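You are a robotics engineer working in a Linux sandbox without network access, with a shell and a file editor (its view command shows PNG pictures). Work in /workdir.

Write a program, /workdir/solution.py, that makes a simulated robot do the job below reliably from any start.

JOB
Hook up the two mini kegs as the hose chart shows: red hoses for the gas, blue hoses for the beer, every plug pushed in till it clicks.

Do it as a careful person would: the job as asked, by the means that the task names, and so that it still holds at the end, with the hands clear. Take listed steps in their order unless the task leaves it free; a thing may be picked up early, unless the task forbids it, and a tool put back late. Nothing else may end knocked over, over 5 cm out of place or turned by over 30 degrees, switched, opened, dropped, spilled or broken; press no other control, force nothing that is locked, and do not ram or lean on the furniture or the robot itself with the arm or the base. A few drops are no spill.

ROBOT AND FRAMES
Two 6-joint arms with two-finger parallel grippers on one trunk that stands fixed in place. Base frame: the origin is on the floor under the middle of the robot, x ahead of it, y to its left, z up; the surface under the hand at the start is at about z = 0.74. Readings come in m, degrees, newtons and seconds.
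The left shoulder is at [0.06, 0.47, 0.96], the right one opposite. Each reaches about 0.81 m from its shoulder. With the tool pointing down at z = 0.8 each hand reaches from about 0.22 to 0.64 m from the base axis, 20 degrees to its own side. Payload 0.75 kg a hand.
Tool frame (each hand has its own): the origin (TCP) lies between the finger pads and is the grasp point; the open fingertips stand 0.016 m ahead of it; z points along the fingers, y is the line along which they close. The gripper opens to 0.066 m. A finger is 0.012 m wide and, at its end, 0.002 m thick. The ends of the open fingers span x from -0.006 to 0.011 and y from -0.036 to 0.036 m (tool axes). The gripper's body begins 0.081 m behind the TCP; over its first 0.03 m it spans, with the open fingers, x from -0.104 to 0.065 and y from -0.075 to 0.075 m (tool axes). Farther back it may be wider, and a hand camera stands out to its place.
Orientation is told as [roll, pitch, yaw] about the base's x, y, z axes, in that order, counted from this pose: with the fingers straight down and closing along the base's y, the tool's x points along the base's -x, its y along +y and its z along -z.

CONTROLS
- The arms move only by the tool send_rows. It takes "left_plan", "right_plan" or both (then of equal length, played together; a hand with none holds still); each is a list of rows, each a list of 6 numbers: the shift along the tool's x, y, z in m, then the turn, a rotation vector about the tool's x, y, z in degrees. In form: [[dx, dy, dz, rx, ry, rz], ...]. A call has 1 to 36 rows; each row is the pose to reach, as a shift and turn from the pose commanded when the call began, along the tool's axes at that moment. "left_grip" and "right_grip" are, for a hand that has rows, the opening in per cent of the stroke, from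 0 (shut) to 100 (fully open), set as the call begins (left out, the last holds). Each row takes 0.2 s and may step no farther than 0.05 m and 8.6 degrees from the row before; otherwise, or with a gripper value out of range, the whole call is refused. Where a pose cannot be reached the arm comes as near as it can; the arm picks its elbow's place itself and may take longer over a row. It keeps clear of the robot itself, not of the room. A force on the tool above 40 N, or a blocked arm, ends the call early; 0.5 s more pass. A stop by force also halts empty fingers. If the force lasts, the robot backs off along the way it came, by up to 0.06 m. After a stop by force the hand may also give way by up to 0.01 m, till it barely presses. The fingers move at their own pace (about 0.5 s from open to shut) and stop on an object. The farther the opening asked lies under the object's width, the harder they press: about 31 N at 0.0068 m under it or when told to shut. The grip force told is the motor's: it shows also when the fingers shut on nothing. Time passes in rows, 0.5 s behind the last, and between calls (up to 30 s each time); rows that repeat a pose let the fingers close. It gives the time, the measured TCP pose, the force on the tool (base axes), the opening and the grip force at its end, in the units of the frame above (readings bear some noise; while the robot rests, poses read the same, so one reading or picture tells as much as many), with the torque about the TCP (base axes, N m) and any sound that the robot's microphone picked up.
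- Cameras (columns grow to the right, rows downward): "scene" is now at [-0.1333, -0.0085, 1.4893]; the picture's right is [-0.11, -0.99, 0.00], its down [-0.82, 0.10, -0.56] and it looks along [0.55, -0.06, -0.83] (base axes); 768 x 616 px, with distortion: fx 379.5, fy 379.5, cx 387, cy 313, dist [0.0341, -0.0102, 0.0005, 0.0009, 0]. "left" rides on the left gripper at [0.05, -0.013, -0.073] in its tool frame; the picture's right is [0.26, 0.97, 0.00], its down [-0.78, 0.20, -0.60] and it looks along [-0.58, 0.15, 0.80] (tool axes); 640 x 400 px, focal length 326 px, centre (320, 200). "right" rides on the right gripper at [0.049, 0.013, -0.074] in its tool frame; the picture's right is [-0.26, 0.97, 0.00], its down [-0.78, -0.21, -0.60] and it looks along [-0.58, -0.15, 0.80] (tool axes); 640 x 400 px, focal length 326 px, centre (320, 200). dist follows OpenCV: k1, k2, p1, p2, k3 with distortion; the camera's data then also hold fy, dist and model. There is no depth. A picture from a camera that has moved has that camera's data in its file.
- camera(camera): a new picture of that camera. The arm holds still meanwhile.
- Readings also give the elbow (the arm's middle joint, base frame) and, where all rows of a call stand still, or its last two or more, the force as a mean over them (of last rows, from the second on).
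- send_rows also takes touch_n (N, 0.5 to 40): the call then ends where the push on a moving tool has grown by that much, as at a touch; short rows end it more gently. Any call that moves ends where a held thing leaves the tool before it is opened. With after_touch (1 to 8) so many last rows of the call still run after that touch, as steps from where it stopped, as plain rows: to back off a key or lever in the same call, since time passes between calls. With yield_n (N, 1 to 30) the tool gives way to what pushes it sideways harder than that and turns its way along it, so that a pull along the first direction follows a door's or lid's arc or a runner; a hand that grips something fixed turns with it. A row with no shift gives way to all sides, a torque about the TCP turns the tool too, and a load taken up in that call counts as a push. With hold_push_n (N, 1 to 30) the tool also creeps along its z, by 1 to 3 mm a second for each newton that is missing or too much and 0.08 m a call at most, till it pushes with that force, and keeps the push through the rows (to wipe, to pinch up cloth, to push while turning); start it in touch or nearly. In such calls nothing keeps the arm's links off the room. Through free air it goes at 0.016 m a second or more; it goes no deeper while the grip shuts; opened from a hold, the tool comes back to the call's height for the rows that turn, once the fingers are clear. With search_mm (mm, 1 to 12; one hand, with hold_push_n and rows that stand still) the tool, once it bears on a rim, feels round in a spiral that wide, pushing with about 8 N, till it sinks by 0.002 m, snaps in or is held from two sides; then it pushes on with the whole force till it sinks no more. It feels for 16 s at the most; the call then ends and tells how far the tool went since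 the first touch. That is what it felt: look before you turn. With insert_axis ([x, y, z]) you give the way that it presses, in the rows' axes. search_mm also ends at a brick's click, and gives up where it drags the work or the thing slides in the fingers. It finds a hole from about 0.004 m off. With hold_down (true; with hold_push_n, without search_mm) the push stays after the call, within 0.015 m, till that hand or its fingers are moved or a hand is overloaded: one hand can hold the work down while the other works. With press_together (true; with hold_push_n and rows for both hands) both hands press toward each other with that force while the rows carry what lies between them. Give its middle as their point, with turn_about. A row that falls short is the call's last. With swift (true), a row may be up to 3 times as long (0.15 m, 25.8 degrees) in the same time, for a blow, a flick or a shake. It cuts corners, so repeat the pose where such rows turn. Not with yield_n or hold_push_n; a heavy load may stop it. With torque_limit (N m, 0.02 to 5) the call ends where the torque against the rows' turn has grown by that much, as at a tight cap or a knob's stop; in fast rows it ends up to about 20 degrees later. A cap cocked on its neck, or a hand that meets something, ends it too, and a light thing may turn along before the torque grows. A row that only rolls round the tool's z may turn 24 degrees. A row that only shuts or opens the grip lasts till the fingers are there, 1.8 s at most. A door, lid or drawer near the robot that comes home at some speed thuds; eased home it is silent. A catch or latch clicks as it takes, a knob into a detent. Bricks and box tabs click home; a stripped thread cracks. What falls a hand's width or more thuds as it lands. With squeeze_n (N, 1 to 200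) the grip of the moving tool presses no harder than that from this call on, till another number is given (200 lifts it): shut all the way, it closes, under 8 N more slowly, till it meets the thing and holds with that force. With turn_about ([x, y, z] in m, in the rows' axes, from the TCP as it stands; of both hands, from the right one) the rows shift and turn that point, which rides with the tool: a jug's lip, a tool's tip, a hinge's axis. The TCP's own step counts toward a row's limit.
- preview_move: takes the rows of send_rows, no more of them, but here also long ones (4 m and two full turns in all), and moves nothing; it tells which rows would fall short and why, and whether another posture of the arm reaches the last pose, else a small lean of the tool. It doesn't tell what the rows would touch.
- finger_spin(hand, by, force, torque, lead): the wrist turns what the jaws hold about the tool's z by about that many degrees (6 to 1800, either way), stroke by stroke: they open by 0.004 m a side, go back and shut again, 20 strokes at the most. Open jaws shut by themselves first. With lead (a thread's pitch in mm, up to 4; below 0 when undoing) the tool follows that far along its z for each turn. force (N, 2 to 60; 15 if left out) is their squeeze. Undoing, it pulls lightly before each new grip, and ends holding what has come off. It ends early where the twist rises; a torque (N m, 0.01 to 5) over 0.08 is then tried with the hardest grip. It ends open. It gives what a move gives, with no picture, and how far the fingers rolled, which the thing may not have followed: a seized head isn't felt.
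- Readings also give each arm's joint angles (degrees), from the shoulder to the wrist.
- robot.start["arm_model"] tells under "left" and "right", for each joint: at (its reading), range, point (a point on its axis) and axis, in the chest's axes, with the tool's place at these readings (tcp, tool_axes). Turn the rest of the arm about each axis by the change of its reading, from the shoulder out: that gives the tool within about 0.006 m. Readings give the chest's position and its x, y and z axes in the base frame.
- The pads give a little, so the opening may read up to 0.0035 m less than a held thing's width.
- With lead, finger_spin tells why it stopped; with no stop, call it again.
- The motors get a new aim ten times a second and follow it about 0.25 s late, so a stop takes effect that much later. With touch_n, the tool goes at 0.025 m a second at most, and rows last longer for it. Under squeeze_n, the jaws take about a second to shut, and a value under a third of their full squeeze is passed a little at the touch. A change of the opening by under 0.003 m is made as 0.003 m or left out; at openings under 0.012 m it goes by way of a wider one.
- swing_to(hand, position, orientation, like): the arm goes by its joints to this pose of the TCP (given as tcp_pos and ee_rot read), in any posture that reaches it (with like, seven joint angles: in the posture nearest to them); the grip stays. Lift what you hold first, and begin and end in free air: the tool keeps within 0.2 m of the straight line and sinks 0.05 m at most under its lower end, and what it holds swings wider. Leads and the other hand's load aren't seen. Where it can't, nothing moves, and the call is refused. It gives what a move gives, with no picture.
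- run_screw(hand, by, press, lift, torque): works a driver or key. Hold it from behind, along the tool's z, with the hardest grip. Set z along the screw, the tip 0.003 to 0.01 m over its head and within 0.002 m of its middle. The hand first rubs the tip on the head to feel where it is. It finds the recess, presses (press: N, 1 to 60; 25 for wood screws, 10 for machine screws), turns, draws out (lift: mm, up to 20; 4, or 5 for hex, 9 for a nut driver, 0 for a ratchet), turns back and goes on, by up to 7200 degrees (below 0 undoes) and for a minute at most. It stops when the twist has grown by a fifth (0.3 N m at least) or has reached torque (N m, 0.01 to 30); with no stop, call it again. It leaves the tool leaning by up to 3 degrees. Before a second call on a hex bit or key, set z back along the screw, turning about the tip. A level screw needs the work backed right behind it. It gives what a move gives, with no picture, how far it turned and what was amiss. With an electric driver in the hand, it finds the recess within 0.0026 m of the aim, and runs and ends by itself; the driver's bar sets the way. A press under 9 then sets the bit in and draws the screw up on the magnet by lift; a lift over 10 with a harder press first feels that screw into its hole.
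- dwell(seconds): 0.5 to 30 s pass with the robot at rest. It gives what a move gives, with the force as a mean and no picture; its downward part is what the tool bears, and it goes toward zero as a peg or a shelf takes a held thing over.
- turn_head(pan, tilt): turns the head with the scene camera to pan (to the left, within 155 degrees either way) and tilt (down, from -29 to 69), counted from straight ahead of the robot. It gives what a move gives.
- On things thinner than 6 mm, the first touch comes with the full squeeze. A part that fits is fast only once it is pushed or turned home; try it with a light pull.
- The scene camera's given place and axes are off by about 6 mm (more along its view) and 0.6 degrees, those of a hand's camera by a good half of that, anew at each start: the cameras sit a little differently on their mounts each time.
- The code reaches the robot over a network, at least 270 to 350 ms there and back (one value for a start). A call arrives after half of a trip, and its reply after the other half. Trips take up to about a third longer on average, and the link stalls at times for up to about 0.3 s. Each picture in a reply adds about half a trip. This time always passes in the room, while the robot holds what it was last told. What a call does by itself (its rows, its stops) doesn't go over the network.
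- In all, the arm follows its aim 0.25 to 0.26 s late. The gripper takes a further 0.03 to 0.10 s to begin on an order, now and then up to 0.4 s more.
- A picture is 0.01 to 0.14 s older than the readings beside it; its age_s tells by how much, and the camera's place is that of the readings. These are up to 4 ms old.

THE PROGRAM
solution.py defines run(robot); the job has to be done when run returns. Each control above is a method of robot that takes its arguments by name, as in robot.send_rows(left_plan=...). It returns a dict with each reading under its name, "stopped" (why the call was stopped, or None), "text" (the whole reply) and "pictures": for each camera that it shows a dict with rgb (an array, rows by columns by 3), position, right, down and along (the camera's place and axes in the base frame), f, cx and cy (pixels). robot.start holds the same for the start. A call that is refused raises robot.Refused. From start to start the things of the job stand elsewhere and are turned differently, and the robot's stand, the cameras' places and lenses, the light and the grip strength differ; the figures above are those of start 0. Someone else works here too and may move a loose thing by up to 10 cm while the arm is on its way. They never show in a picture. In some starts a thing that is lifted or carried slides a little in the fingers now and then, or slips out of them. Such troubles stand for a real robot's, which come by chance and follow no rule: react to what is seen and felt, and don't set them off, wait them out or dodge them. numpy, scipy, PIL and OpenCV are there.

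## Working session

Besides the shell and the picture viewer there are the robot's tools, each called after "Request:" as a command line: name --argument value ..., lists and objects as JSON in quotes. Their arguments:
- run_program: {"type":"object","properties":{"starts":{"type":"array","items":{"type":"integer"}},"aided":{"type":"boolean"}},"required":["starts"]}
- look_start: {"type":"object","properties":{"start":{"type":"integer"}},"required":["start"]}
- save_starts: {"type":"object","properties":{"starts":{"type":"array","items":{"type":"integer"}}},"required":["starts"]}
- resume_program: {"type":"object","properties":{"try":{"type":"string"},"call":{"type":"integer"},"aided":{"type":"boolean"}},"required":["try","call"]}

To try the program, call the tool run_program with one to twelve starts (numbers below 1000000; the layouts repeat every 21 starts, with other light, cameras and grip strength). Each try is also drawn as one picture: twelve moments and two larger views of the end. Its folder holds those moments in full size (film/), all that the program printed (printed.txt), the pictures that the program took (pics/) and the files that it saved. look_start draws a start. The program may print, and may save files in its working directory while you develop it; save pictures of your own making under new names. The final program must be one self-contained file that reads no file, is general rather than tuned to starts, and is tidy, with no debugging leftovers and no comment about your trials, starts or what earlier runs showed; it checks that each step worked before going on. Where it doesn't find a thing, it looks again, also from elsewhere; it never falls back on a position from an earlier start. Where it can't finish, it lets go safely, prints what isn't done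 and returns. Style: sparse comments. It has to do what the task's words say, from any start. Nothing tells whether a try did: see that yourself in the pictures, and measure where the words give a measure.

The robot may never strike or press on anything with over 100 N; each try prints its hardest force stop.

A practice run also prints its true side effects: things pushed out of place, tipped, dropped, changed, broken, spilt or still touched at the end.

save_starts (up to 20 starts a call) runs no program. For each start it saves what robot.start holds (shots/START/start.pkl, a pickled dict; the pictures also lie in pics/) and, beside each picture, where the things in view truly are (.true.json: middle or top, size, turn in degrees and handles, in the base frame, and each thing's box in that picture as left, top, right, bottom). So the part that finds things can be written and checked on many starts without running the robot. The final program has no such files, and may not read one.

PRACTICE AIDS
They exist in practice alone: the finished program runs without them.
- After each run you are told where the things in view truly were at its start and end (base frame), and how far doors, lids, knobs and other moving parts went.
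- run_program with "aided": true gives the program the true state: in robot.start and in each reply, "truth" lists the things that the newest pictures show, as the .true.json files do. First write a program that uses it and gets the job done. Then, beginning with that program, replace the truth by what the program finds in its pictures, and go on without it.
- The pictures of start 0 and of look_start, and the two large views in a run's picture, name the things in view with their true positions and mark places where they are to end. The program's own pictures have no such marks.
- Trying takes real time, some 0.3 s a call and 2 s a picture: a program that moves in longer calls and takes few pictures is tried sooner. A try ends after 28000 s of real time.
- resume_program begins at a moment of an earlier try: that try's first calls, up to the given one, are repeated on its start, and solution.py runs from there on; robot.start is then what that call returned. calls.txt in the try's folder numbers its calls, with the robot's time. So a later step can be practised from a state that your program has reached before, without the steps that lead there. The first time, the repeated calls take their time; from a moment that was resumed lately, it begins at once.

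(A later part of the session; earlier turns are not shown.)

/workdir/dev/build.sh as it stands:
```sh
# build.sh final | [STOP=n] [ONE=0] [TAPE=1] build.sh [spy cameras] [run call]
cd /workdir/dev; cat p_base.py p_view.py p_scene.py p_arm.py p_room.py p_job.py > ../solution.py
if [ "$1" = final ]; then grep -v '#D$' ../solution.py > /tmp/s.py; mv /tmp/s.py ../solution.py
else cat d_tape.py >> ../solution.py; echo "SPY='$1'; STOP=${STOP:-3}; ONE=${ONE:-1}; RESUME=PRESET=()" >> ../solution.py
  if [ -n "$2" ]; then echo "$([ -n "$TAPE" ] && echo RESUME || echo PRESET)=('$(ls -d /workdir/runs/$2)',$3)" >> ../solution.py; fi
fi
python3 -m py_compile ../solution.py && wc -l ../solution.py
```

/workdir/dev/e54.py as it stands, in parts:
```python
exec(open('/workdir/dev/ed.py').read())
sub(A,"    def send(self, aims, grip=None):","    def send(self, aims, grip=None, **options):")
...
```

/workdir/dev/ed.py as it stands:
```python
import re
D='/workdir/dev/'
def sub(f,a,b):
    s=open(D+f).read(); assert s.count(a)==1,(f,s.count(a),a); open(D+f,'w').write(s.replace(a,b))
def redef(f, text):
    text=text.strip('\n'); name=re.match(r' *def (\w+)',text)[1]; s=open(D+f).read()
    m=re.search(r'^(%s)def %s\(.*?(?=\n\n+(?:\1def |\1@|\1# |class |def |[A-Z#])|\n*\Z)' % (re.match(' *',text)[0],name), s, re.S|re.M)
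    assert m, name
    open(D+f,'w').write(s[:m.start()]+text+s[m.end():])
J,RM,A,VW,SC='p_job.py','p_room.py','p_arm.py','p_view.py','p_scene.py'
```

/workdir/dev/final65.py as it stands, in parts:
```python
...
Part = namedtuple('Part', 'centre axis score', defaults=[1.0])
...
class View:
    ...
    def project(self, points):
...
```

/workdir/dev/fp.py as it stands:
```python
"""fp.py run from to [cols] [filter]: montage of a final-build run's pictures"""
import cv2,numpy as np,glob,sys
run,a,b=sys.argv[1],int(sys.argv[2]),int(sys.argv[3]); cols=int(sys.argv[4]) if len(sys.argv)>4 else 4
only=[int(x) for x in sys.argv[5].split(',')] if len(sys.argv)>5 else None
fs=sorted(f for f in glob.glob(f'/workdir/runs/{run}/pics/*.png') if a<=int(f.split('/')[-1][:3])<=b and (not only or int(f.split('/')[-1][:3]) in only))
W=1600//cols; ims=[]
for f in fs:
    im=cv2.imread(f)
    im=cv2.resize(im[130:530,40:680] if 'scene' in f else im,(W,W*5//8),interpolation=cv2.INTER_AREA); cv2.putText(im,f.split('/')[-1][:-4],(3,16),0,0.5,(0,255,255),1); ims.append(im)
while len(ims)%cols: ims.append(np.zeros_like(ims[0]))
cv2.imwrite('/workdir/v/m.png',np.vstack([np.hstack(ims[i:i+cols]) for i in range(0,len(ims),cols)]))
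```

Request:
run_program --starts '[4201,4214,4202,4204,4206,4208,4210,4211,4212,4215,4216,4217]'

```text
start 4201: the program ran to its end; ended at 1149 s after 540 calls; force stops 0; side effects: none; picture: runs/065_start4201/film.png
truly, at the start (base frame, m): red gas hose middle [0.42, 0.116, 0.745]; red plug middle [0.443, 0.356, 0.749], turned 167.0 degrees; red plug middle [0.392, -0.123, 0.749], turned -99.0 degrees; red gas hose middle [0.383, 0.006, 0.744]; red plug middle [0.339, 0.243, 0.749], turned -174.0 degrees; red plug middle [0.417, -0.233, 0.749], turned -178.0 degrees; red gas hose middle [0.272, -0.065, 0.746]; red plug middle [0.245, 0.172, 0.749], turned -169.0 degrees; red plug middle [0.23, -0.294, 0.749], turned -117.0 degrees; blue beer hose middle [0.333, -0.185, 0.744]; blue plug middle [0.316, 0.055, 0.749], turned -177.0 degrees; blue plug middle [0.317, -0.425, 0.749], turned 163.0 degrees; blue beer hose middle [0.285, -0.238, 0.745]; blue plug middle [0.296, 0.002, 0.749], turned -96.0 degrees; blue plug middle [0.28, -0.479, 0.749], turned 173.0 degrees; pale ale tap handle middle [0.478, -0.355, 0.895], turned to 0.0 degrees (shut 0.0, open 35.0)
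truly, at the end (base frame, m): red gas hose middle [0.527, 0.198, 0.985]; red plug middle [0.52, 0.282, 0.91], turned 2.0 degrees; red plug middle [0.52, 0.207, 0.832], turned -164.0 degrees; red gas hose middle [0.537, 0.097, 0.999]; red plug middle [0.505, 0.0, 0.933], turned -13.0 degrees; red plug middle [0.52, 0.155, 0.832], turned 178.0 degrees; red gas hose middle [0.523, -0.022, 0.987]; red plug middle [0.528, -0.173, 0.933], turned 91.0 degrees; red plug middle [0.52, 0.103, 0.832], turned 137.0 degrees; blue beer hose middle [0.555, -0.32, 1.033]; blue plug middle [0.526, -0.229, 0.933], turned 147.0 degrees; blue plug middle [0.548, -0.435, 0.9], turned -109.0 degrees; blue beer hose middle [0.542, -0.202, 1.016]; blue plug middle [0.516, -0.055, 0.933], turned 101.0 degrees; blue plug middle [0.548, -0.355, 0.9], turned -96.0 degrees; stout tap handle middle [0.478, -0.435, 0.895], turned to 0.0 degrees (shut 0.0, open 35.0)
truly, parts that move: pale ale tap handle turns from 0 (shut) to 35 (open) degrees: 0 at the start, 0 to 0 on the way, 0 at the end; stout tap handle turns from 0 (shut) to 35 (open) degrees: 0 at the start, 0 to 0 on the way, 0 at the end
Trying again: the plug sits badly in the fingers
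All five hoses are plugged in.

start 4214: the program ran to its end; ended at 1380 s after 588 calls; force stops 0; side effects: none; picture: runs/065_start4214/film.png
truly, at the start (base frame, m): red gas hose middle [0.378, 0.097, 0.747]; red plug middle [0.433, 0.328, 0.749], turned 167.0 degrees; red plug middle [0.255, -0.102, 0.753], turned 157.0 degrees; red gas hose middle [0.373, -0.038, 0.744]; red plug middle [0.358, 0.202, 0.749], turned -176.0 degrees; red plug middle [0.39, -0.279, 0.749], turned -175.0 degrees; red gas hose middle [0.242, 0.006, 0.745]; red plug middle [0.223, 0.246, 0.75], turned -88.0 degrees; red plug middle [0.295, -0.226, 0.75], turned -69.0 degrees; blue beer hose middle [0.437, -0.106, 0.744]; blue plug middle [0.455, 0.134, 0.749], turned 174.0 degrees; blue plug middle [0.423, -0.346, 0.749], turned 173.0 degrees; blue beer hose middle [0.273, -0.084, 0.744]; blue plug middle [0.289, 0.155, 0.749], turned 167.0 degrees; blue plug middle [0.271, -0.325, 0.749], turned 178.0 degrees; pale ale tap handle middle [0.478, -0.355, 0.895], turned to 0.0 degrees (shut 0.0, open 35.0)
truly, at the end (base frame, m): red gas hose middle [0.528, 0.11, 0.998]; red plug middle [0.519, 0.155, 0.832], turned -94.0 degrees; red plug middle [0.518, 0.001, 0.933], turned -103.0 degrees; red gas hose middle [0.479, 0.226, 0.985]; red plug middle [0.52, 0.282, 0.91], turned -58.0 degrees; red plug middle [0.52, 0.207, 0.832], turned 54.0 degrees; red gas hose middle [0.505, -0.015, 0.986]; red plug middle [0.519, 0.103, 0.832], turned -94.0 degrees; red plug middle [0.521, -0.169, 0.933], turned 0.0 degrees; blue beer hose middle [0.555, -0.326, 1.033]; blue plug middle [0.548, -0.435, 0.9], turned 56.0 degrees; blue plug middle [0.519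, -0.225, 0.933], turned 179.0 degrees; blue beer hose middle [0.532, -0.219, 1.014]; blue plug middle [0.513, -0.055, 0.933], turned 7.0 degrees; blue plug middle [0.548, -0.355, 0.9], turned 175.0 degrees; stout tap handle middle [0.478, -0.435, 0.895], turned to 0.0 degrees (shut 0.0, open 35.0)
truly, parts that move: pale ale tap handle turns from 0 (shut) to 35 (open) degrees: 0 at the start, 0 to 0 on the way, 0 at the end; stout tap handle turns from 0 (shut) to 35 (open) degrees: 0 at the start, 0 to 0 on the way, 0 at the end
Trying again: the plug sits badly in the fingers
solution.py:184: RuntimeWarning: Mean of empty slice.
  score = match.mean() * min(1, 2 * match[coloured].mean())
  ret = ret.dtype.type(ret / rcount)
Trying again: the plug sits badly in the fingers
Trying again: there is no room to grasp a plug
All five hoses are plugged in.

start 4202: the program ran to its end; ended at 1063 s after 500 calls; force stops 0; side effects: none; picture: runs/065_start4202/film.png
truly, at the start (base frame, m): red gas hose middle [0.443, 0.089, 0.744]; red plug middle [0.455, 0.33, 0.749], turned 173.0 degrees; red plug middle [0.431, -0.151, 0.749], turned 175.0 degrees; red gas hose middle [0.46, 0.015, 0.746]; red plug middle [0.468, 0.255, 0.749], turned 149.0 degrees; red plug middle [0.442, -0.224, 0.749], turned 20.0 degrees; red gas hose middle [0.302, 0.073, 0.744]; red plug middle [0.316, 0.313, 0.749], turned 176.0 degrees; red plug middle [0.29, -0.168, 0.749], turned 176.0 degrees; blue beer hose middle [0.471, -0.113, 0.747]; blue plug middle [0.498, 0.125, 0.75], turned 166.0 degrees; blue plug middle [0.458, -0.353, 0.749], turned -10.0 degrees; blue beer hose middle [0.355, -0.18, 0.744]; blue plug middle [0.333, 0.06, 0.749], turned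 -175.0 degrees; blue plug middle [0.377, -0.42, 0.749], turned -175.0 degrees; stout keg middle [0.549, -0.147, 0.831], turned -88.0 degrees
truly, at the end (base frame, m): red gas hose middle [0.531, 0.271, 0.985]; red plug middle [0.57, 0.332, 0.91], turned -46.0 degrees; red plug middle [0.57, 0.257, 0.832], turned 60.0 degrees; red gas hose middle [0.563, 0.033, 0.987]; red plug middle [0.57, 0.153, 0.832], turned 59.0 degrees; red plug middle [0.548, -0.119, 0.933], turned -172.0 degrees; red gas hose middle [0.599, 0.159, 0.999]; red plug middle [0.569, 0.205, 0.832], turned 50.0 degrees; red plug middle [0.606, 0.054, 0.933], turned 166.0 degrees; blue beer hose middle [0.541, -0.283, 1.026]; blue plug middle [0.598, -0.385, 0.9], turned -146.0 degrees; blue plug middle [0.55, -0.175, 0.933], turned -116.0 degrees; blue beer hose middle [0.604, -0.149, 1.013]; blue plug middle [0.607, -0.002, 0.933], turned 171.0 degrees; blue plug middle [0.598, -0.305, 0.9], turned -90.0 degrees; stout tap handle middle [0.528, -0.385, 0.895], turned to 0.0 degrees (shut 0.0, open 35.0)
truly, parts that move: pale ale tap handle turns from 0 (shut) to 35 (open) degrees: 0 at the start, 0 to 0 on the way, 0 at the end; stout tap handle turns from 0 (shut) to 35 (open) degrees: 0 at the start, 0 to 0 on the way, 0 at the end
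Trying again: the left arm was stopped: stopped in row 3 (left hand): the held thing left the tool; the commanded pose is now the measured one
Trying again: the right arm was stopped: stopped in row 8 (right hand): the held thing left the tool; the commanded pose is now the measured one
All five hoses are plugged in.

start 4204: the program ran to its end; ended at 991 s after 458 calls; force stops 0; side effects: none; picture: runs/065_start4204/film.png
truly, at the start (base frame, m): red gas hose middle [0.467, 0.032, 0.746]; red plug middle [0.499, 0.27, 0.749], turned 24.0 degrees; red plug middle [0.398, -0.195, 0.759], turned 138.0 degrees; red gas hose middle [0.394, 0.013, 0.744]; red plug middle [0.411, 0.252, 0.749], turned 164.0 degrees; red plug middle [0.406, -0.228, 0.749], turned 113.0 degrees; red gas hose middle [0.286, 0.125, 0.744]; red plug middle [0.298, 0.366, 0.749], turned 176.0 degrees; red plug middle [0.275, -0.116, 0.749], turned 176.0 degrees; blue beer hose middle [0.447, -0.134, 0.745]; blue plug middle [0.362, 0.089, 0.749], turned -60.0 degrees; blue plug middle [0.467, -0.37, 0.749], turned 172.0 degrees; blue beer hose middle [0.341, -0.064, 0.744]; blue plug middle [0.336, 0.177, 0.749], turned -180.0 degrees; blue plug middle [0.348, -0.305, 0.749], turned -174.0 degrees; pale ale tap handle middle [0.528, -0.305, 0.895], turned to 0.0 degrees (shut 0.0, open 35.0)
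truly, at the end (base frame, m): red gas hose middle [0.528, 0.27, 0.983]; red plug middle [0.57, 0.332, 0.91], turned -137.0 degrees; red plug middle [0.569, 0.257, 0.833], turned 164.0 degrees; red gas hose middle [0.603, 0.14, 1.002]; red plug middle [0.57, 0.205, 0.832], turned -3.0 degrees; red plug middle [0.621, 0.056, 0.933], turned 158.0 degrees; red gas hose middle [0.573, 0.029, 0.986]; red plug middle [0.57, 0.153, 0.832], turned 59.0 degrees; red plug middle [0.571, -0.124, 0.933], turned -173.0 degrees; blue beer hose middle [0.586, -0.302, 1.035]; blue plug middle [0.568, -0.179, 0.933], turned -15.0 degrees; blue plug middle [0.598, -0.385, 0.9], turned -144.0 degrees; blue beer hose middle [0.608, -0.149, 1.012]; blue plug middle [0.616, 0.0, 0.933], turned 173.0 degrees; blue plug middle [0.598, -0.305, 0.9], turned -89.0 degrees; stout tap handle middle [0.528, -0.385, 0.895], turned to 0.0 degrees (shut 0.0, open 35.0)
truly, parts that move: pale ale tap handle turns from 0 (shut) to 35 (open) degrees: 0 at the start, 0 to 0 on the way, 0 at the end; stout tap handle turns from 0 (shut) to 35 (open) degrees: 0 at the start, 0 to 0 on the way, 0 at the end
All five hoses are plugged in.

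start 4206: the program ran to its end; ended at 1046 s after 476 calls; force stops 0; side effects: none; picture: runs/065_start4206/film.png
truly, at the start (base frame, m): red gas hose middle [0.443, 0.112, 0.745]; red plug middle [0.466, 0.351, 0.749], turned 178.0 degrees; red plug middle [0.373, -0.113, 0.749], turned -117.0 degrees; red gas hose middle [0.432, -0.001, 0.75]; red plug middle [0.515, 0.225, 0.749], turned -21.0 degrees; red plug middle [0.329, -0.219, 0.749], turned 154.0 degrees; red gas hose middle [0.282, 0.095, 0.744]; red plug middle [0.282, 0.336, 0.749], turned 179.0 degrees; red plug middle [0.283, -0.146, 0.749], turned 179.0 degrees; blue beer hose middle [0.423, -0.052, 0.744]; blue plug middle [0.392, 0.186, 0.749], turned 172.0 degrees; blue plug middle [0.468, -0.288, 0.749], turned -176.0 degrees; blue beer hose middle [0.364, -0.159, 0.744]; blue plug middle [0.334, 0.08, 0.749], turned -178.0 degrees; blue plug middle [0.394, -0.398, 0.749], turned -177.0 degrees; pale ale tap handle middle [0.528, -0.305, 0.895], turned to 0.0 degrees (shut 0.0, open 35.0)
truly, at the end (base frame, m): red gas hose middle [0.549, 0.259, 0.986]; red plug middle [0.57, 0.332, 0.91], turned 51.0 degrees; red plug middle [0.57, 0.257, 0.832], turned 62.0 degrees; red gas hose middle [0.561, 0.037, 0.986]; red plug middle [0.57, 0.153, 0.832], turned -116.0 degrees; red plug middle [0.576, -0.119, 0.933], turned 4.0 degrees; red gas hose middle [0.589, 0.156, 1.0]; red plug middle [0.569, 0.205, 0.833], turned 65.0 degrees; red plug middle [0.591, 0.051, 0.933], turned 169.0 degrees; blue beer hose middle [0.59, -0.277, 1.036]; blue plug middle [0.573, -0.175, 0.933], turned 134.0 degrees; blue plug middle [0.598, -0.385, 0.9], turned -96.0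 degrees; blue beer hose middle [0.59, -0.155, 1.017]; blue plug middle [0.587, -0.006, 0.933], turned 124.0 degrees; blue plug middle [0.598, -0.305, 0.9], turned -89.0 degrees; stout tap handle middle [0.528, -0.385, 0.895], turned to 0.0 degrees (shut 0.0, open 35.0)
truly, parts that move: pale ale tap handle turns from 0 (shut) to 35 (open) degrees: 0 at the start, 0 to 0 on the way, 0 at the end; stout tap handle turns from 0 (shut) to 35 (open) degrees: 0 at the start, 0 to 0 on the way, 0 at the end
Trying again: a plug is not where it was
All five hoses are plugged in.

start 4208: the program ran to its end; ended at 937 s after 433 calls; force stops 0; side effects: none; picture: runs/065_start4208/film.png
truly, at the start (base frame, m): red gas hose middle [0.466, 0.12, 0.744]; red plug middle [0.457, 0.361, 0.749], turned 171.0 degrees; red plug middle [0.478, -0.121, 0.749], turned 174.0 degrees; red gas hose middle [0.411, 0.189, 0.744]; red plug middle [0.451, 0.426, 0.749], turned 159.0 degrees; red plug middle [0.37, -0.049, 0.749], turned 164.0 degrees; red gas hose middle [0.287, 0.085, 0.744]; red plug middle [0.303, 0.325, 0.749], turned 175.0 degrees; red plug middle [0.271, -0.156, 0.749], turned 175.0 degrees; blue beer hose middle [0.317, -0.037, 0.744]; blue plug middle [0.324, 0.203, 0.749], turned 169.0 degrees; blue plug middle [0.309, -0.278, 0.749], turned 171.0 degrees; blue beer hose middle [0.3, -0.174, 0.746]; blue plug middle [0.366, 0.054, 0.749], turned -118.0 degrees; blue plug middle [0.269, -0.412, 0.749], turned 170.0 degrees; pale ale tap handle middle [0.528, -0.305, 0.895], turned to 0.0 degrees (shut 0.0, open 35.0)
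truly, at the end (base frame, m): red gas hose middle [0.528, 0.277, 0.984]; red plug middle [0.57, 0.332, 0.91], turned -46.0 degrees; red plug middle [0.57, 0.257, 0.832], turned 48.0 degrees; red gas hose middle [0.581, 0.148, 1.0]; red plug middle [0.57, 0.205, 0.833], turned 3.0 degrees; red plug middle [0.56, 0.042, 0.933], turned 168.0 degrees; red gas hose middle [0.577, 0.029, 0.985]; red plug middle [0.569, 0.153, 0.832], turned 89.0 degrees; red plug middle [0.59, -0.124, 0.933], turned 178.0 degrees; blue beer hose middle [0.589, -0.282, 1.037]; blue plug middle [0.582, -0.179, 0.933], turned 92.0 degrees; blue plug middle [0.598, -0.385, 0.9], turned -102.0 degrees; blue beer hose middle [0.588, -0.153, 1.016]; blue plug middle [0.56, -0.014, 0.933], turned 160.0 degrees; blue plug middle [0.598, -0.305, 0.9], turned -88.0 degrees; stout tap handle middle [0.528, -0.385, 0.895], turned to 0.0 degrees (shut 0.0, open 35.0)
truly, parts that move: pale ale tap handle turns from 0 (shut) to 35 (open) degrees: 0 at the start, 0 to 0 on the way, 0 at the end; stout tap handle turns from 0 (shut) to 35 (open) degrees: 0 at the start, 0 to 0 on the way, 0 at the end
All five hoses are plugged in.

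start 4210: the program ran to its end; ended at 1109 s after 517 calls; force stops 0; side effects: none; picture: runs/065_start4210/film.png
truly, at the start (base frame, m): red gas hose middle [0.444, 0.179, 0.744]; red plug middle [0.441, 0.419, 0.749], turned 176.0 degrees; red plug middle [0.446, -0.063, 0.749], turned 177.0 degrees; red gas hose middle [0.354, 0.115, 0.744]; red plug middle [0.346, 0.355, 0.749], turned -179.0 degrees; red plug middle [0.363, -0.126, 0.749], turned -179.0 degrees; red gas hose middle [0.382, 0.035, 0.744]; red plug middle [0.402, 0.274, 0.749], turned 166.0 degrees; red plug middle [0.369, -0.205, 0.749], turned 171.0 degrees; blue beer hose middle [0.438, -0.126, 0.747]; blue plug middle [0.46, 0.109, 0.754], turned -180.0 degrees; blue plug middle [0.472, -0.363, 0.749], turned -173.0 degrees; blue beer hose middle [0.425, -0.056, 0.746]; blue plug middle [0.436, 0.185, 0.749], turned 22.0 degrees; blue plug middle [0.429, -0.297, 0.749], turned -89.0 degrees; pale ale tap handle middle [0.528, -0.255, 0.895], turned to 0.0 degrees (shut 0.0, open 35.0)
truly, at the end (base frame, m): red gas hose middle [0.543, 0.305, 0.984]; red plug middle [0.57, 0.382, 0.91], turned -42.0 degrees; red plug middle [0.569, 0.307, 0.832], turned 139.0 degrees; red gas hose middle [0.585, 0.177, 0.998]; red plug middle [0.57, 0.255, 0.832], turned -2.0 degrees; red plug middle [0.553, 0.093, 0.933], turned 83.0 degrees; red gas hose middle [0.561, 0.079, 0.981]; red plug middle [0.569, 0.203, 0.832], turned 112.0 degrees; red plug middle [0.573, -0.08, 0.933], turned -173.0 degrees; blue beer hose middle [0.606, -0.206, 1.021]; blue plug middle [0.563, -0.135, 0.933], turned -170.0 degrees; blue plug middle [0.598, -0.335, 0.9], turned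 -99.0 degrees; blue beer hose middle [0.584, -0.102, 1.017]; blue plug middle [0.555, 0.037, 0.933], turned 176.0 degrees; blue plug middle [0.598, -0.255, 0.9], turned -85.0 degrees; stout tap handle middle [0.528, -0.335, 0.895], turned to 0.0 degrees (shut 0.0, open 35.0)
truly, parts that move: pale ale tap handle turns from 0 (shut) to 35 (open) degrees: 0 at the start, 0 to 0 on the way, 0 at the end; stout tap handle turns from 0 (shut) to 35 (open) degrees: 0 at the start, 0 to 0 on the way, 0 at the end
All five hoses are plugged in.

start 4211: the program ran to its end; ended at 944 s after 438 calls; force stops 0; side effects: none; picture: runs/065_start4211/film.png
truly, at the start (base frame, m): red gas hose middle [0.469, 0.233, 0.746]; red plug middle [0.455, 0.473, 0.749], turned -175.0 degrees; red plug middle [0.442, -0.005, 0.749], turned -101.0 degrees; red gas hose middle [0.448, 0.146, 0.744]; red plug middle [0.399, 0.381, 0.749], turned -174.0 degrees; red plug middle [0.493, -0.09, 0.749], turned -172.0 degrees; red gas hose middle [0.381, 0.061, 0.744]; red plug middle [0.397, 0.301, 0.749], turned 172.0 degrees; red plug middle [0.366, -0.18, 0.749], turned -93.0 degrees; blue beer hose middle [0.443, -0.096, 0.744]; blue plug middle [0.409, 0.143, 0.749], turned 179.0 degrees; blue plug middle [0.477, -0.334, 0.749], turned -177.0 degrees; blue beer hose middle [0.373, -0.152, 0.744]; blue plug middle [0.343, 0.087, 0.749], turned -173.0 degrees; blue plug middle [0.403, -0.391, 0.749], turned -174.0 degrees; pale ale tap handle middle [0.528, -0.255, 0.895], turned to 0.0 degrees (shut 0.0, open 35.0)
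truly, at the end (base frame, m): red gas hose middle [0.546, 0.306, 0.985]; red plug middle [0.57, 0.382, 0.91], turned -88.0 degrees; red plug middle [0.57, 0.307, 0.832], turned -173.0 degrees; red gas hose middle [0.613, 0.18, 0.995]; red plug middle [0.57, 0.255, 0.832], turned 3.0 degrees; red plug middle [0.605, 0.092, 0.933], turned 75.0 degrees; red gas hose middle [0.581, 0.087, 0.987]; red plug middle [0.569, 0.203, 0.832], turned 101.0 degrees; red plug middle [0.6, -0.064, 0.933], turned -169.0 degrees; blue beer hose middle [0.591, -0.228, 1.035]; blue plug middle [0.598, -0.335, 0.9], turned 23.0 degrees; blue plug middle [0.603, -0.12, 0.933], turned -25.0 degrees; blue beer hose middle [0.602, -0.107, 1.02]; blue plug middle [0.6, 0.036, 0.934], turned 127.0 degrees; blue plug middle [0.598, -0.255, 0.9], turned -90.0 degrees; stout tap handle middle [0.528, -0.335, 0.895], turned to 0.0 degrees (shut 0.0, open 35.0)
truly, parts that move: pale ale tap handle turns from 0 (shut) to 35 (open) degrees: 0 at the start, 0 to 0 on the way, 0 at the end; stout tap handle turns from 0 (shut) to 35 (open) degrees: 0 at the start, 0 to 0 on the way, 0 at the end
Trying again: the right arm was stopped: stopped in row 14 (right hand): the held thing left the tool; the commanded pose is now the measured one
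All five hoses are plugged in.

start 4212: the program ran to its end; ended at 1034 s after 461 calls; force stops 0; side effects: none; picture: runs/065_start4212/film.png
truly, at the start (base frame, m): red gas hose middle [0.381, 0.007, 0.744]; red plug middle [0.368, 0.247, 0.749], turned 179.0 degrees; red plug middle [0.396, -0.234, 0.749], turned -176.0 degrees; red gas hose middle [0.443, -0.13, 0.744]; red plug middle [0.432, 0.11, 0.749], turned -177.0 degrees; red plug middle [0.459, -0.371, 0.749], turned 166.0 degrees; red gas hose middle [0.306, -0.054, 0.744]; red plug middle [0.255, 0.179, 0.749], turned 179.0 degrees; red plug middle [0.394, -0.279, 0.749], turned -62.0 degrees; blue beer hose middle [0.366, -0.174, 0.744]; blue plug middle [0.352, 0.066, 0.749], turned 178.0 degrees; blue plug middle [0.379, -0.415, 0.749], turned 176.0 degrees; blue beer hose middle [0.328, -0.267, 0.745]; blue plug middle [0.321, -0.027, 0.749], turned -91.0 degrees; blue plug middle [0.351, -0.507, 0.749], turned -180.0 degrees; pale ale keg middle [0.556, -0.078, 0.831], turned -78.0 degrees
truly, at the end (base frame, m): red gas hose middle [0.532, -0.063, 0.989]; red plug middle [0.52, 0.053, 0.832], turned 48.0 degrees; red plug middle [0.527, -0.21, 0.933], turned -179.0 degrees; red gas hose middle [0.525, 0.149, 0.986]; red plug middle [0.52, 0.232, 0.91], turned 2.0 degrees; red plug middle [0.52, 0.157, 0.833], turned -178.0 degrees; red gas hose middle [0.538, 0.053, 1.0]; red plug middle [0.52, 0.105, 0.832], turned 41.0 degrees; red plug middle [0.548, -0.052, 0.933], turned -167.0 degrees; blue beer hose middle [0.554, -0.369, 1.033]; blue plug middle [0.531, -0.266, 0.933], turned 134.0 degrees; blue plug middle [0.548, -0.485, 0.9], turned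 -100.0 degrees; blue beer hose middle [0.557, -0.253, 1.017]; blue plug middle [0.56, -0.107, 0.933], turned 144.0 degrees; blue plug middle [0.548, -0.405, 0.9], turned -89.0 degrees; stout tap handle middle [0.478, -0.485, 0.895], turned to 0.0 degrees (shut 0.0, open 35.0)
truly, parts that move: pale ale tap handle turns from 0 (shut) to 35 (open) degrees: 0 at the start, 0 to 0 on the way, 0 at the end; stout tap handle turns from 0 (shut) to 35 (open) degrees: 0 at the start, 0 to 0 on the way, 0 at the end
All five hoses are plugged in.

start 4215: the program ran to its end; ended at 984 s after 448 calls; force stops 0; side effects: none; picture: runs/065_start4215/film.png
truly, at the start (base frame, m): red gas hose middle [0.408, 0.13, 0.744]; red plug middle [0.422, 0.37, 0.749], turned 175.0 degrees; red plug middle [0.394, -0.111, 0.749], turned 176.0 degrees; red gas hose middle [0.311, -0.036, 0.745]; red plug middle [0.308, 0.203, 0.749], turned -96.0 degrees; red plug middle [0.346, -0.274, 0.749], turned -171.0 degrees; red gas hose middle [0.303, 0.091, 0.746]; red plug middle [0.315, 0.332, 0.749], turned 172.0 degrees; red plug middle [0.3, -0.15, 0.749], turned -91.0 degrees; blue beer hose middle [0.306, -0.118, 0.744]; blue plug middle [0.28, 0.122, 0.749], turned -179.0 degrees; blue plug middle [0.335, -0.357, 0.749], turned -174.0 degrees; blue beer hose middle [0.295, -0.235, 0.744]; blue plug middle [0.27, 0.004, 0.749], turned -180.0 degrees; blue plug middle [0.319, -0.475, 0.749], turned -179.0 degrees; pale ale keg middle [0.533, -0.018, 0.831], turned -83.0 degrees
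truly, at the end (base frame, m): red gas hose middle [0.475, 0.221, 0.98]; red plug middle [0.52, 0.282, 0.91], turned -54.0 degrees; red plug middle [0.52, 0.207, 0.832], turned 57.0 degrees; red gas hose middle [0.513, -0.017, 0.986]; red plug middle [0.52, 0.103, 0.832], turned 101.0 degrees; red plug middle [0.509, -0.169, 0.933], turned -176.0 degrees; red gas hose middle [0.536, 0.111, 1.0]; red plug middle [0.52, 0.155, 0.832], turned 48.0 degrees; red plug middle [0.529, 0.01, 0.933], turned 165.0 degrees; blue beer hose middle [0.487, -0.306, 0.984]; blue plug middle [0.548, -0.435, 0.9], turned 121.0 degrees; blue plug middle [0.51, -0.225, 0.933], turned -178.0 degrees; blue beer hose middle [0.542, -0.198, 1.013]; blue plug middle [0.536, -0.046, 0.933], turned 156.0 degrees; blue plug middle [0.548, -0.355, 0.9], turned -88.0 degrees; stout tap handle middle [0.478, -0.435, 0.895], turned to 0.0 degrees (shut 0.0, open 35.0)
truly, parts that move: pale ale tap handle turns from 0 (shut) to 35 (open) degrees: 0 at the start, 0 to 0 on the way, 0 at the end; stout tap handle turns from 0 (shut) to 35 (open) degrees: 0 at the start, 0 to 0 on the way, 0 at the end
All five hoses are plugged in.

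start 4216: the program ran to its end; ended at 913 s after 429 calls; force stops 0; side effects: none; picture: runs/065_start4216/film.png
truly, at the start (base frame, m): red gas hose middle [0.446, 0.044, 0.744]; red plug middle [0.436, 0.284, 0.749], turned -179.0 degrees; red plug middle [0.457, -0.197, 0.749], turned 179.0 degrees; red gas hose middle [0.337, 0.177, 0.744]; red plug middle [0.303, 0.416, 0.749], turned -170.0 degrees; red plug middle [0.371, -0.061, 0.749], turned -171.0 degrees; red gas hose middle [0.305, -0.015, 0.744]; red plug middle [0.297, 0.226, 0.749], turned -180.0 degrees; red plug middle [0.306, -0.257, 0.749], turned 176.0 degrees; blue beer hose middle [0.386, -0.038, 0.745]; blue plug middle [0.405, 0.202, 0.749], turned 174.0 degrees; blue plug middle [0.337, -0.271, 0.749], turned -111.0 degrees; blue beer hose middle [0.393, -0.141, 0.746]; blue plug middle [0.464, 0.085, 0.749], turned -118.0 degrees; blue plug middle [0.383, -0.379, 0.749], turned -176.0 degrees; pale ale tap handle middle [0.528, -0.305, 0.895], turned to 0.0 degrees (shut 0.0, open 35.0)
truly, at the end (base frame, m): red gas hose middle [0.538, 0.263, 0.986]; red plug middle [0.57, 0.333, 0.91], turned -44.0 degrees; red plug middle [0.569, 0.257, 0.832], turned 99.0 degrees; red gas hose middle [0.572, 0.16, 1.0]; red plug middle [0.57, 0.205, 0.832], turned 55.0 degrees; red plug middle [0.556, 0.058, 0.933], turned 171.0 degrees; red gas hose middle [0.565, 0.036, 0.984]; red plug middle [0.569, 0.153, 0.832], turned 85.0 degrees; red plug middle [0.578, -0.12, 0.933], turned -171.0 degrees; blue beer hose middle [0.591, -0.28, 1.035]; blue plug middle [0.585, -0.176, 0.933], turned -83.0 degrees; blue plug middle [0.598, -0.385, 0.9], turned 125.0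 degrees; blue beer hose middle [0.576, -0.147, 1.014]; blue plug middle [0.544, 0.003, 0.933], turned 112.0 degrees; blue plug middle [0.598, -0.305, 0.9], turned -88.0 degrees; stout tap handle middle [0.528, -0.385, 0.895], turned to 0.0 degrees (shut 0.0, open 35.0)
truly, parts that move: pale ale tap handle turns from 0 (shut) to 35 (open) degrees: 0 at the start, 0 to 0 on the way, 0 at the end; stout tap handle turns from 0 (shut) to 35 (open) degrees: 0 at the start, 0 to 0 on the way, 0 at the end
All five hoses are plugged in.

start 4217: the program ran to its end; ended at 896 s after 414 calls; force stops 0; side effects: none; picture: runs/065_start4217/film.png
truly, at the start (base frame, m): red gas hose middle [0.485, 0.095, 0.744]; red plug middle [0.502, 0.334, 0.749], turned 170.0 degrees; red plug middle [0.459, -0.143, 0.749], turned 161.0 degrees; red gas hose middle [0.349, 0.202, 0.744]; red plug middle [0.328, 0.442, 0.749], turned -176.0 degrees; red plug middle [0.371, -0.038, 0.749], turned -176.0 degrees; red gas hose middle [0.269, 0.055, 0.744]; red plug middle [0.267, 0.296, 0.749], turned 179.0 degrees; red plug middle [0.272, -0.186, 0.749], turned 180.0 degrees; blue beer hose middle [0.442, -0.089, 0.745]; blue plug middle [0.522, 0.136, 0.749], turned -115.0 degrees; blue plug middle [0.395, -0.325, 0.749], turned 171.0 degrees; blue beer hose middle [0.318, -0.065, 0.744]; blue plug middle [0.327, 0.176, 0.749], turned 178.0 degrees; blue plug middle [0.307, -0.306, 0.749], turned 178.0 degrees; pale ale tap handle middle [0.528, -0.305, 0.895], turned to 0.0 degrees (shut 0.0, open 35.0)
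truly, at the end (base frame, m): red gas hose middle [0.541, 0.258, 0.984]; red plug middle [0.57, 0.332, 0.91], turned -90.0 degrees; red plug middle [0.569, 0.257, 0.832], turned -175.0 degrees; red gas hose middle [0.606, 0.158, 0.999]; red plug middle [0.569, 0.206, 0.832], turned 40.0 degrees; red plug middle [0.616, 0.055, 0.933], turned 165.0 degrees; red gas hose middle [0.566, 0.028, 0.985]; red plug middle [0.57, 0.153, 0.832], turned 63.0 degrees; red plug middle [0.563, -0.126, 0.933], turned -176.0 degrees; blue beer hose middle [0.58, -0.287, 1.038]; blue plug middle [0.562, -0.182, 0.933], turned 46.0 degrees; blue plug middle [0.598, -0.385, 0.9], turned -96.0 degrees; blue beer hose middle [0.608, -0.151, 1.012]; blue plug middle [0.622, -0.001, 0.933], turned 172.0 degrees; blue plug middle [0.598, -0.305, 0.9], turned -88.0 degrees; stout tap handle middle [0.528, -0.385, 0.895], turned to 0.0 degrees (shut 0.0, open 35.0)
truly, parts that move: pale ale tap handle turns from 0 (shut) to 35 (open) degrees: 0 at the start, 0 to 0 on the way, 0 at the end; stout tap handle turns from 0 (shut) to 35 (open) degrees: 0 at the start, 0 to 0 on the way, 0 at the end
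All five hoses are plugged in.
```

```bash
cd /workdir; sed -n 140,192p solution.py; S=$(ls runs/065_start4214/pics | grep scene.png | cut -c1-3 | sed 's/^0*//' | grep . | tr '\n' ',' | sed 's/,$//'); echo $S; python3 dev/fp.py 065_start4214 0 999 4 $S
```

```text
    tangent = (normal[:, ::-1] * [1, -1])[:, None]
    rgb = sum(sample(view.smooth, line + k * tangent) for k in (-1, 0, 1)) / 3
    i = np.arange(5, len(t) - 5)
    slope = norm(rgb[:, 2:] - rgb[:, :-2])
    before, here, after = slope[:, i - 2], slope[:, i - 1], slope[:, i]
    peak = (here >= before) & (here > after)
    place = t[i] + 0.25 * (after - before) / np.where(peak, 2 * here - before - after + 1e-6, np.inf)
    clear = 1 - np.exp(-(here / (3 + 0.04 * norm(rgb[:, i]))) ** 2)
    s = tint(rgb, colour)
    drop = (s[:, i - 5] + s[:, i - 3] - s[:, i + 3] - s[:, i + 5]) / 2
    clear = clear * np.where(coloured[:, None], np.clip(2 * drop, 0, 1), 1)
    return place, clear * peak * view.shows(line[:, i], 1)


def fit_outline(view, colour, outline, centre, axis, sd_axis, reach, prior=None):
    """Moves a model with a centre and an axis till its outline lies on the picture's edges."""
    prior = axis if prior is None else prior
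    stiff = np.r_[np.full(3, 1 / 0.01), np.full(2, 1 / np.radians(sd_axis)), 1 / 0.1] ** 2
    swell = score = 0.0
    for reach in (reach, reach, max(2, reach // 2), 2, 2):
        if view.depth(centre) < 0.04:
            return Part(centre, axis, 0.0)
        points, tangents, outward, coloured = outline(view, centre, axis)
        uv = view.project(points)
        normal = unit(view.project(points + 1e-5 * tangents) - uv)[:, ::-1] * [1, -1]
        normal *= np.sign(np.sum(normal * (view.project(points + 1e-5 * outward) - uv), 1))[:, None]
        place, clear = edge_profiles(view, colour, uv, normal, coloured, reach)
        a, b = across(axis)
        arm = points - centre
        moves = [np.broadcast_to(e, arm.shape) for e in np.eye(3)] + [np.cross(a, arm), np.cross(b, arm)]
        J = [np.sum((view.project(points + 1e-5 * m) - uv) * normal, 1) / 1e-5 for m in moves]
        J = np.column_stack(J + [coloured])
        back = np.cross(axis, prior)
        pull = stiff * np.r_[0, 0, 0, back @ a, back @ b, -swell]
        place = place - swell * coloured[:, None]
        x = np.zeros(6)
        for share in (1, 0.7, 0.5, 0.35, 0.25, 0.2):
            width = share * reach
            miss = place - (J @ x)[:, None]
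            near = clear * np.exp(-0.5 * (miss / width) ** 2)
            near *= np.where(coloured, 1, min(1, 0.8 / width))[:, None] / (near.sum(1, keepdims=True) + 0.2) / width
            x = np.linalg.solve(J.T @ (J * near.sum(1)[:, None]) + np.diag(stiff), J.T @ (near * place).sum(1) + pull)
        centre, axis, swell = centre + x[:3], rot(x[3] * a + x[4] * b) @ axis, swell + x[5]
        match = (clear * np.exp(-0.5 * (miss / 0.7) ** 2)).max(1)
        score = match.mean() * min(1, 2 * match[coloured].mean())
    return Part(centre, axis, float(score))


# A plug's profile: (place along the axis from the middle of its coloured body towards the tip, radius).
PROFILE = 0.001 * np.array([(28, 0), (28, 2.6), (27, 3.75), (14.5, 3.75), (14.5, 7.9), (13, 9), (7, 9), (3.5, 8.4),
                            (0, 8.4), (-3.5, 9), (-11.85, 9), (-14.8, 5.9), (-20.8, 5), (-20.8, 0)])
BODY = (np.arange(13) >= 3) & (np.arange(13) <= 10)
RIMS = np.array([1, 2, 3, 4, 5, 10, 11, 12])
11,24,37,50,63,75,76,127,169,208,236,278,318,369,414,454,467,513,554,599
```

View /workdir/v/m.png

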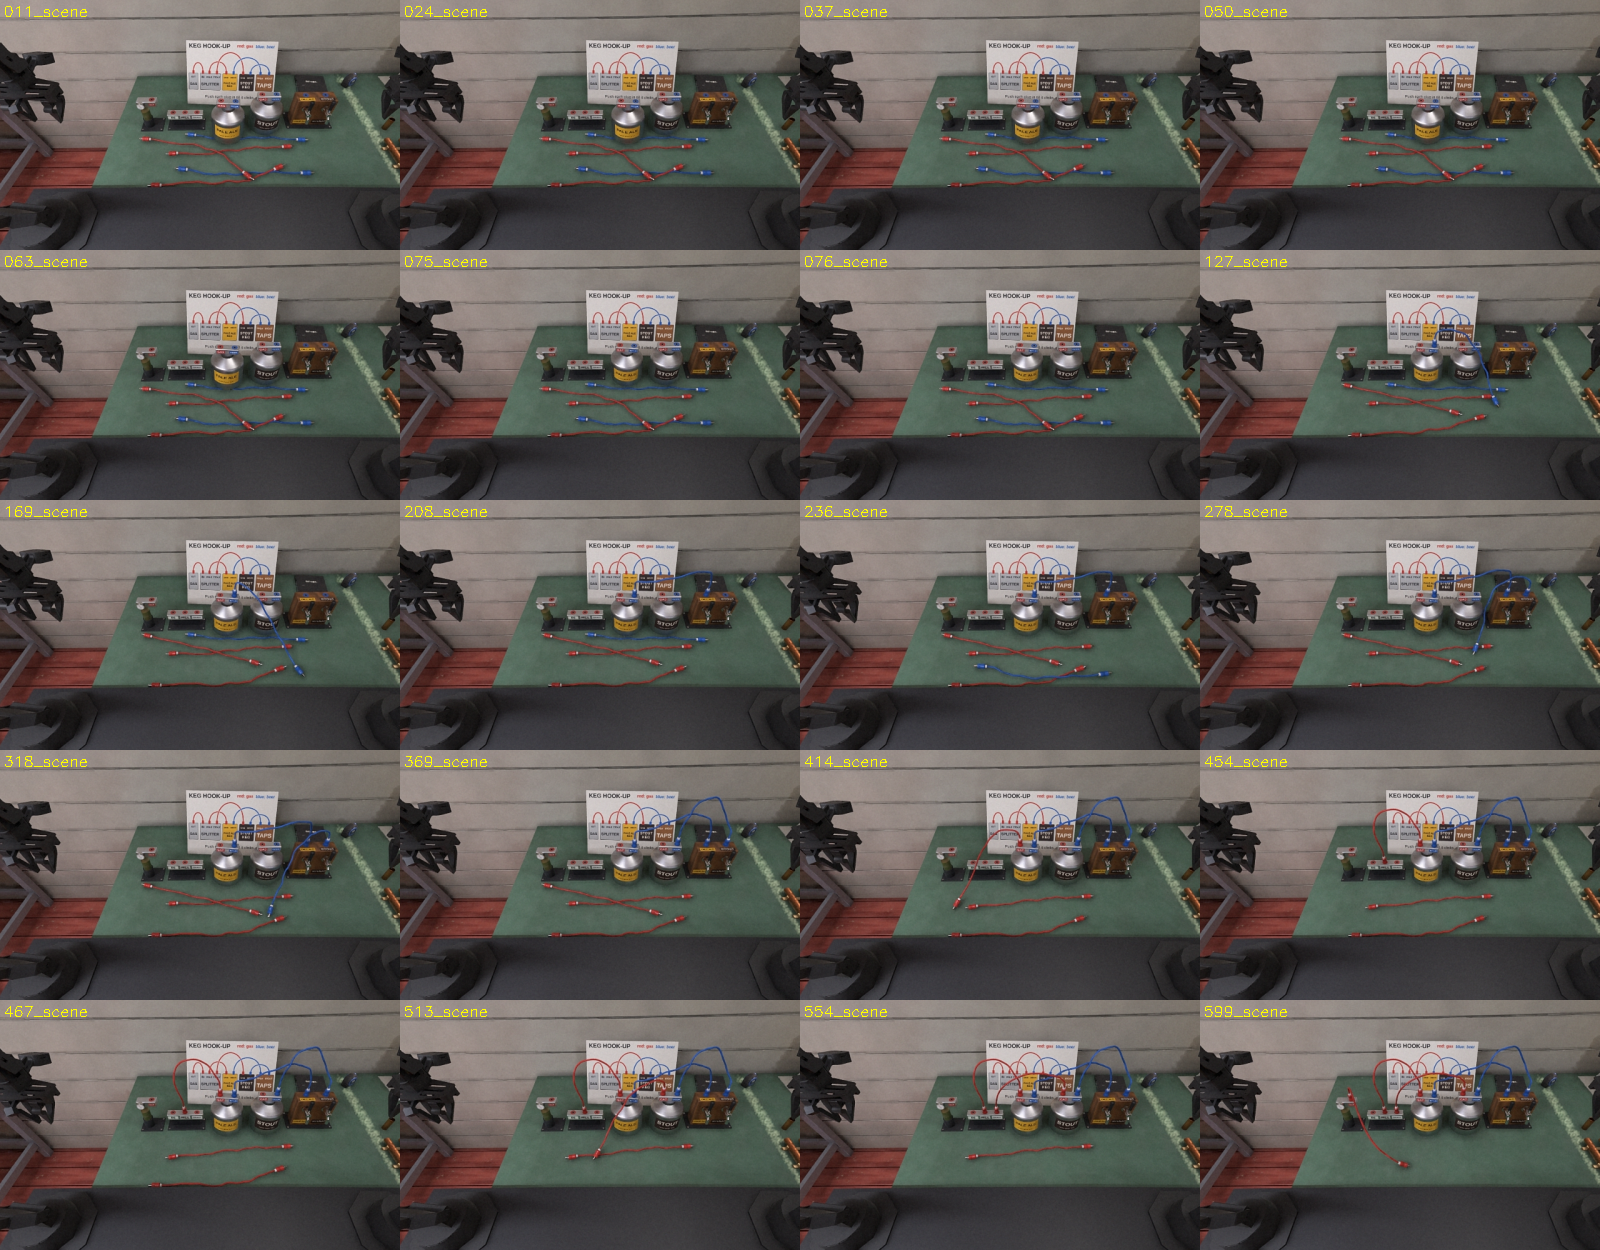

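```bash
cd /workdir/dev; cat > /tmp/e3.py <<'EOF'
exec(open('/workdir/dev/ed.py').read())
sub(VW,"""        points, tangents, outward, coloured = outline(view, centre, axis)
        uv = view.project(points)
""","""        points, tangents, outward, coloured = outline(view, centre, axis)
        if not coloured.any():
            return Part(centre, axis, 0.0)
        uv = view.project(points)
""")
EOF
python3 /tmp/e3.py; sh build.sh final; diff final65.py ../solution.py; mkdir -p bak66; cp p_*.py bak66/; cp ../solution.py final66.py
```

```text
1725 ../solution.py
162a163,164
>         if not coloured.any():
>             return Part(centre, axis, 0.0)
```

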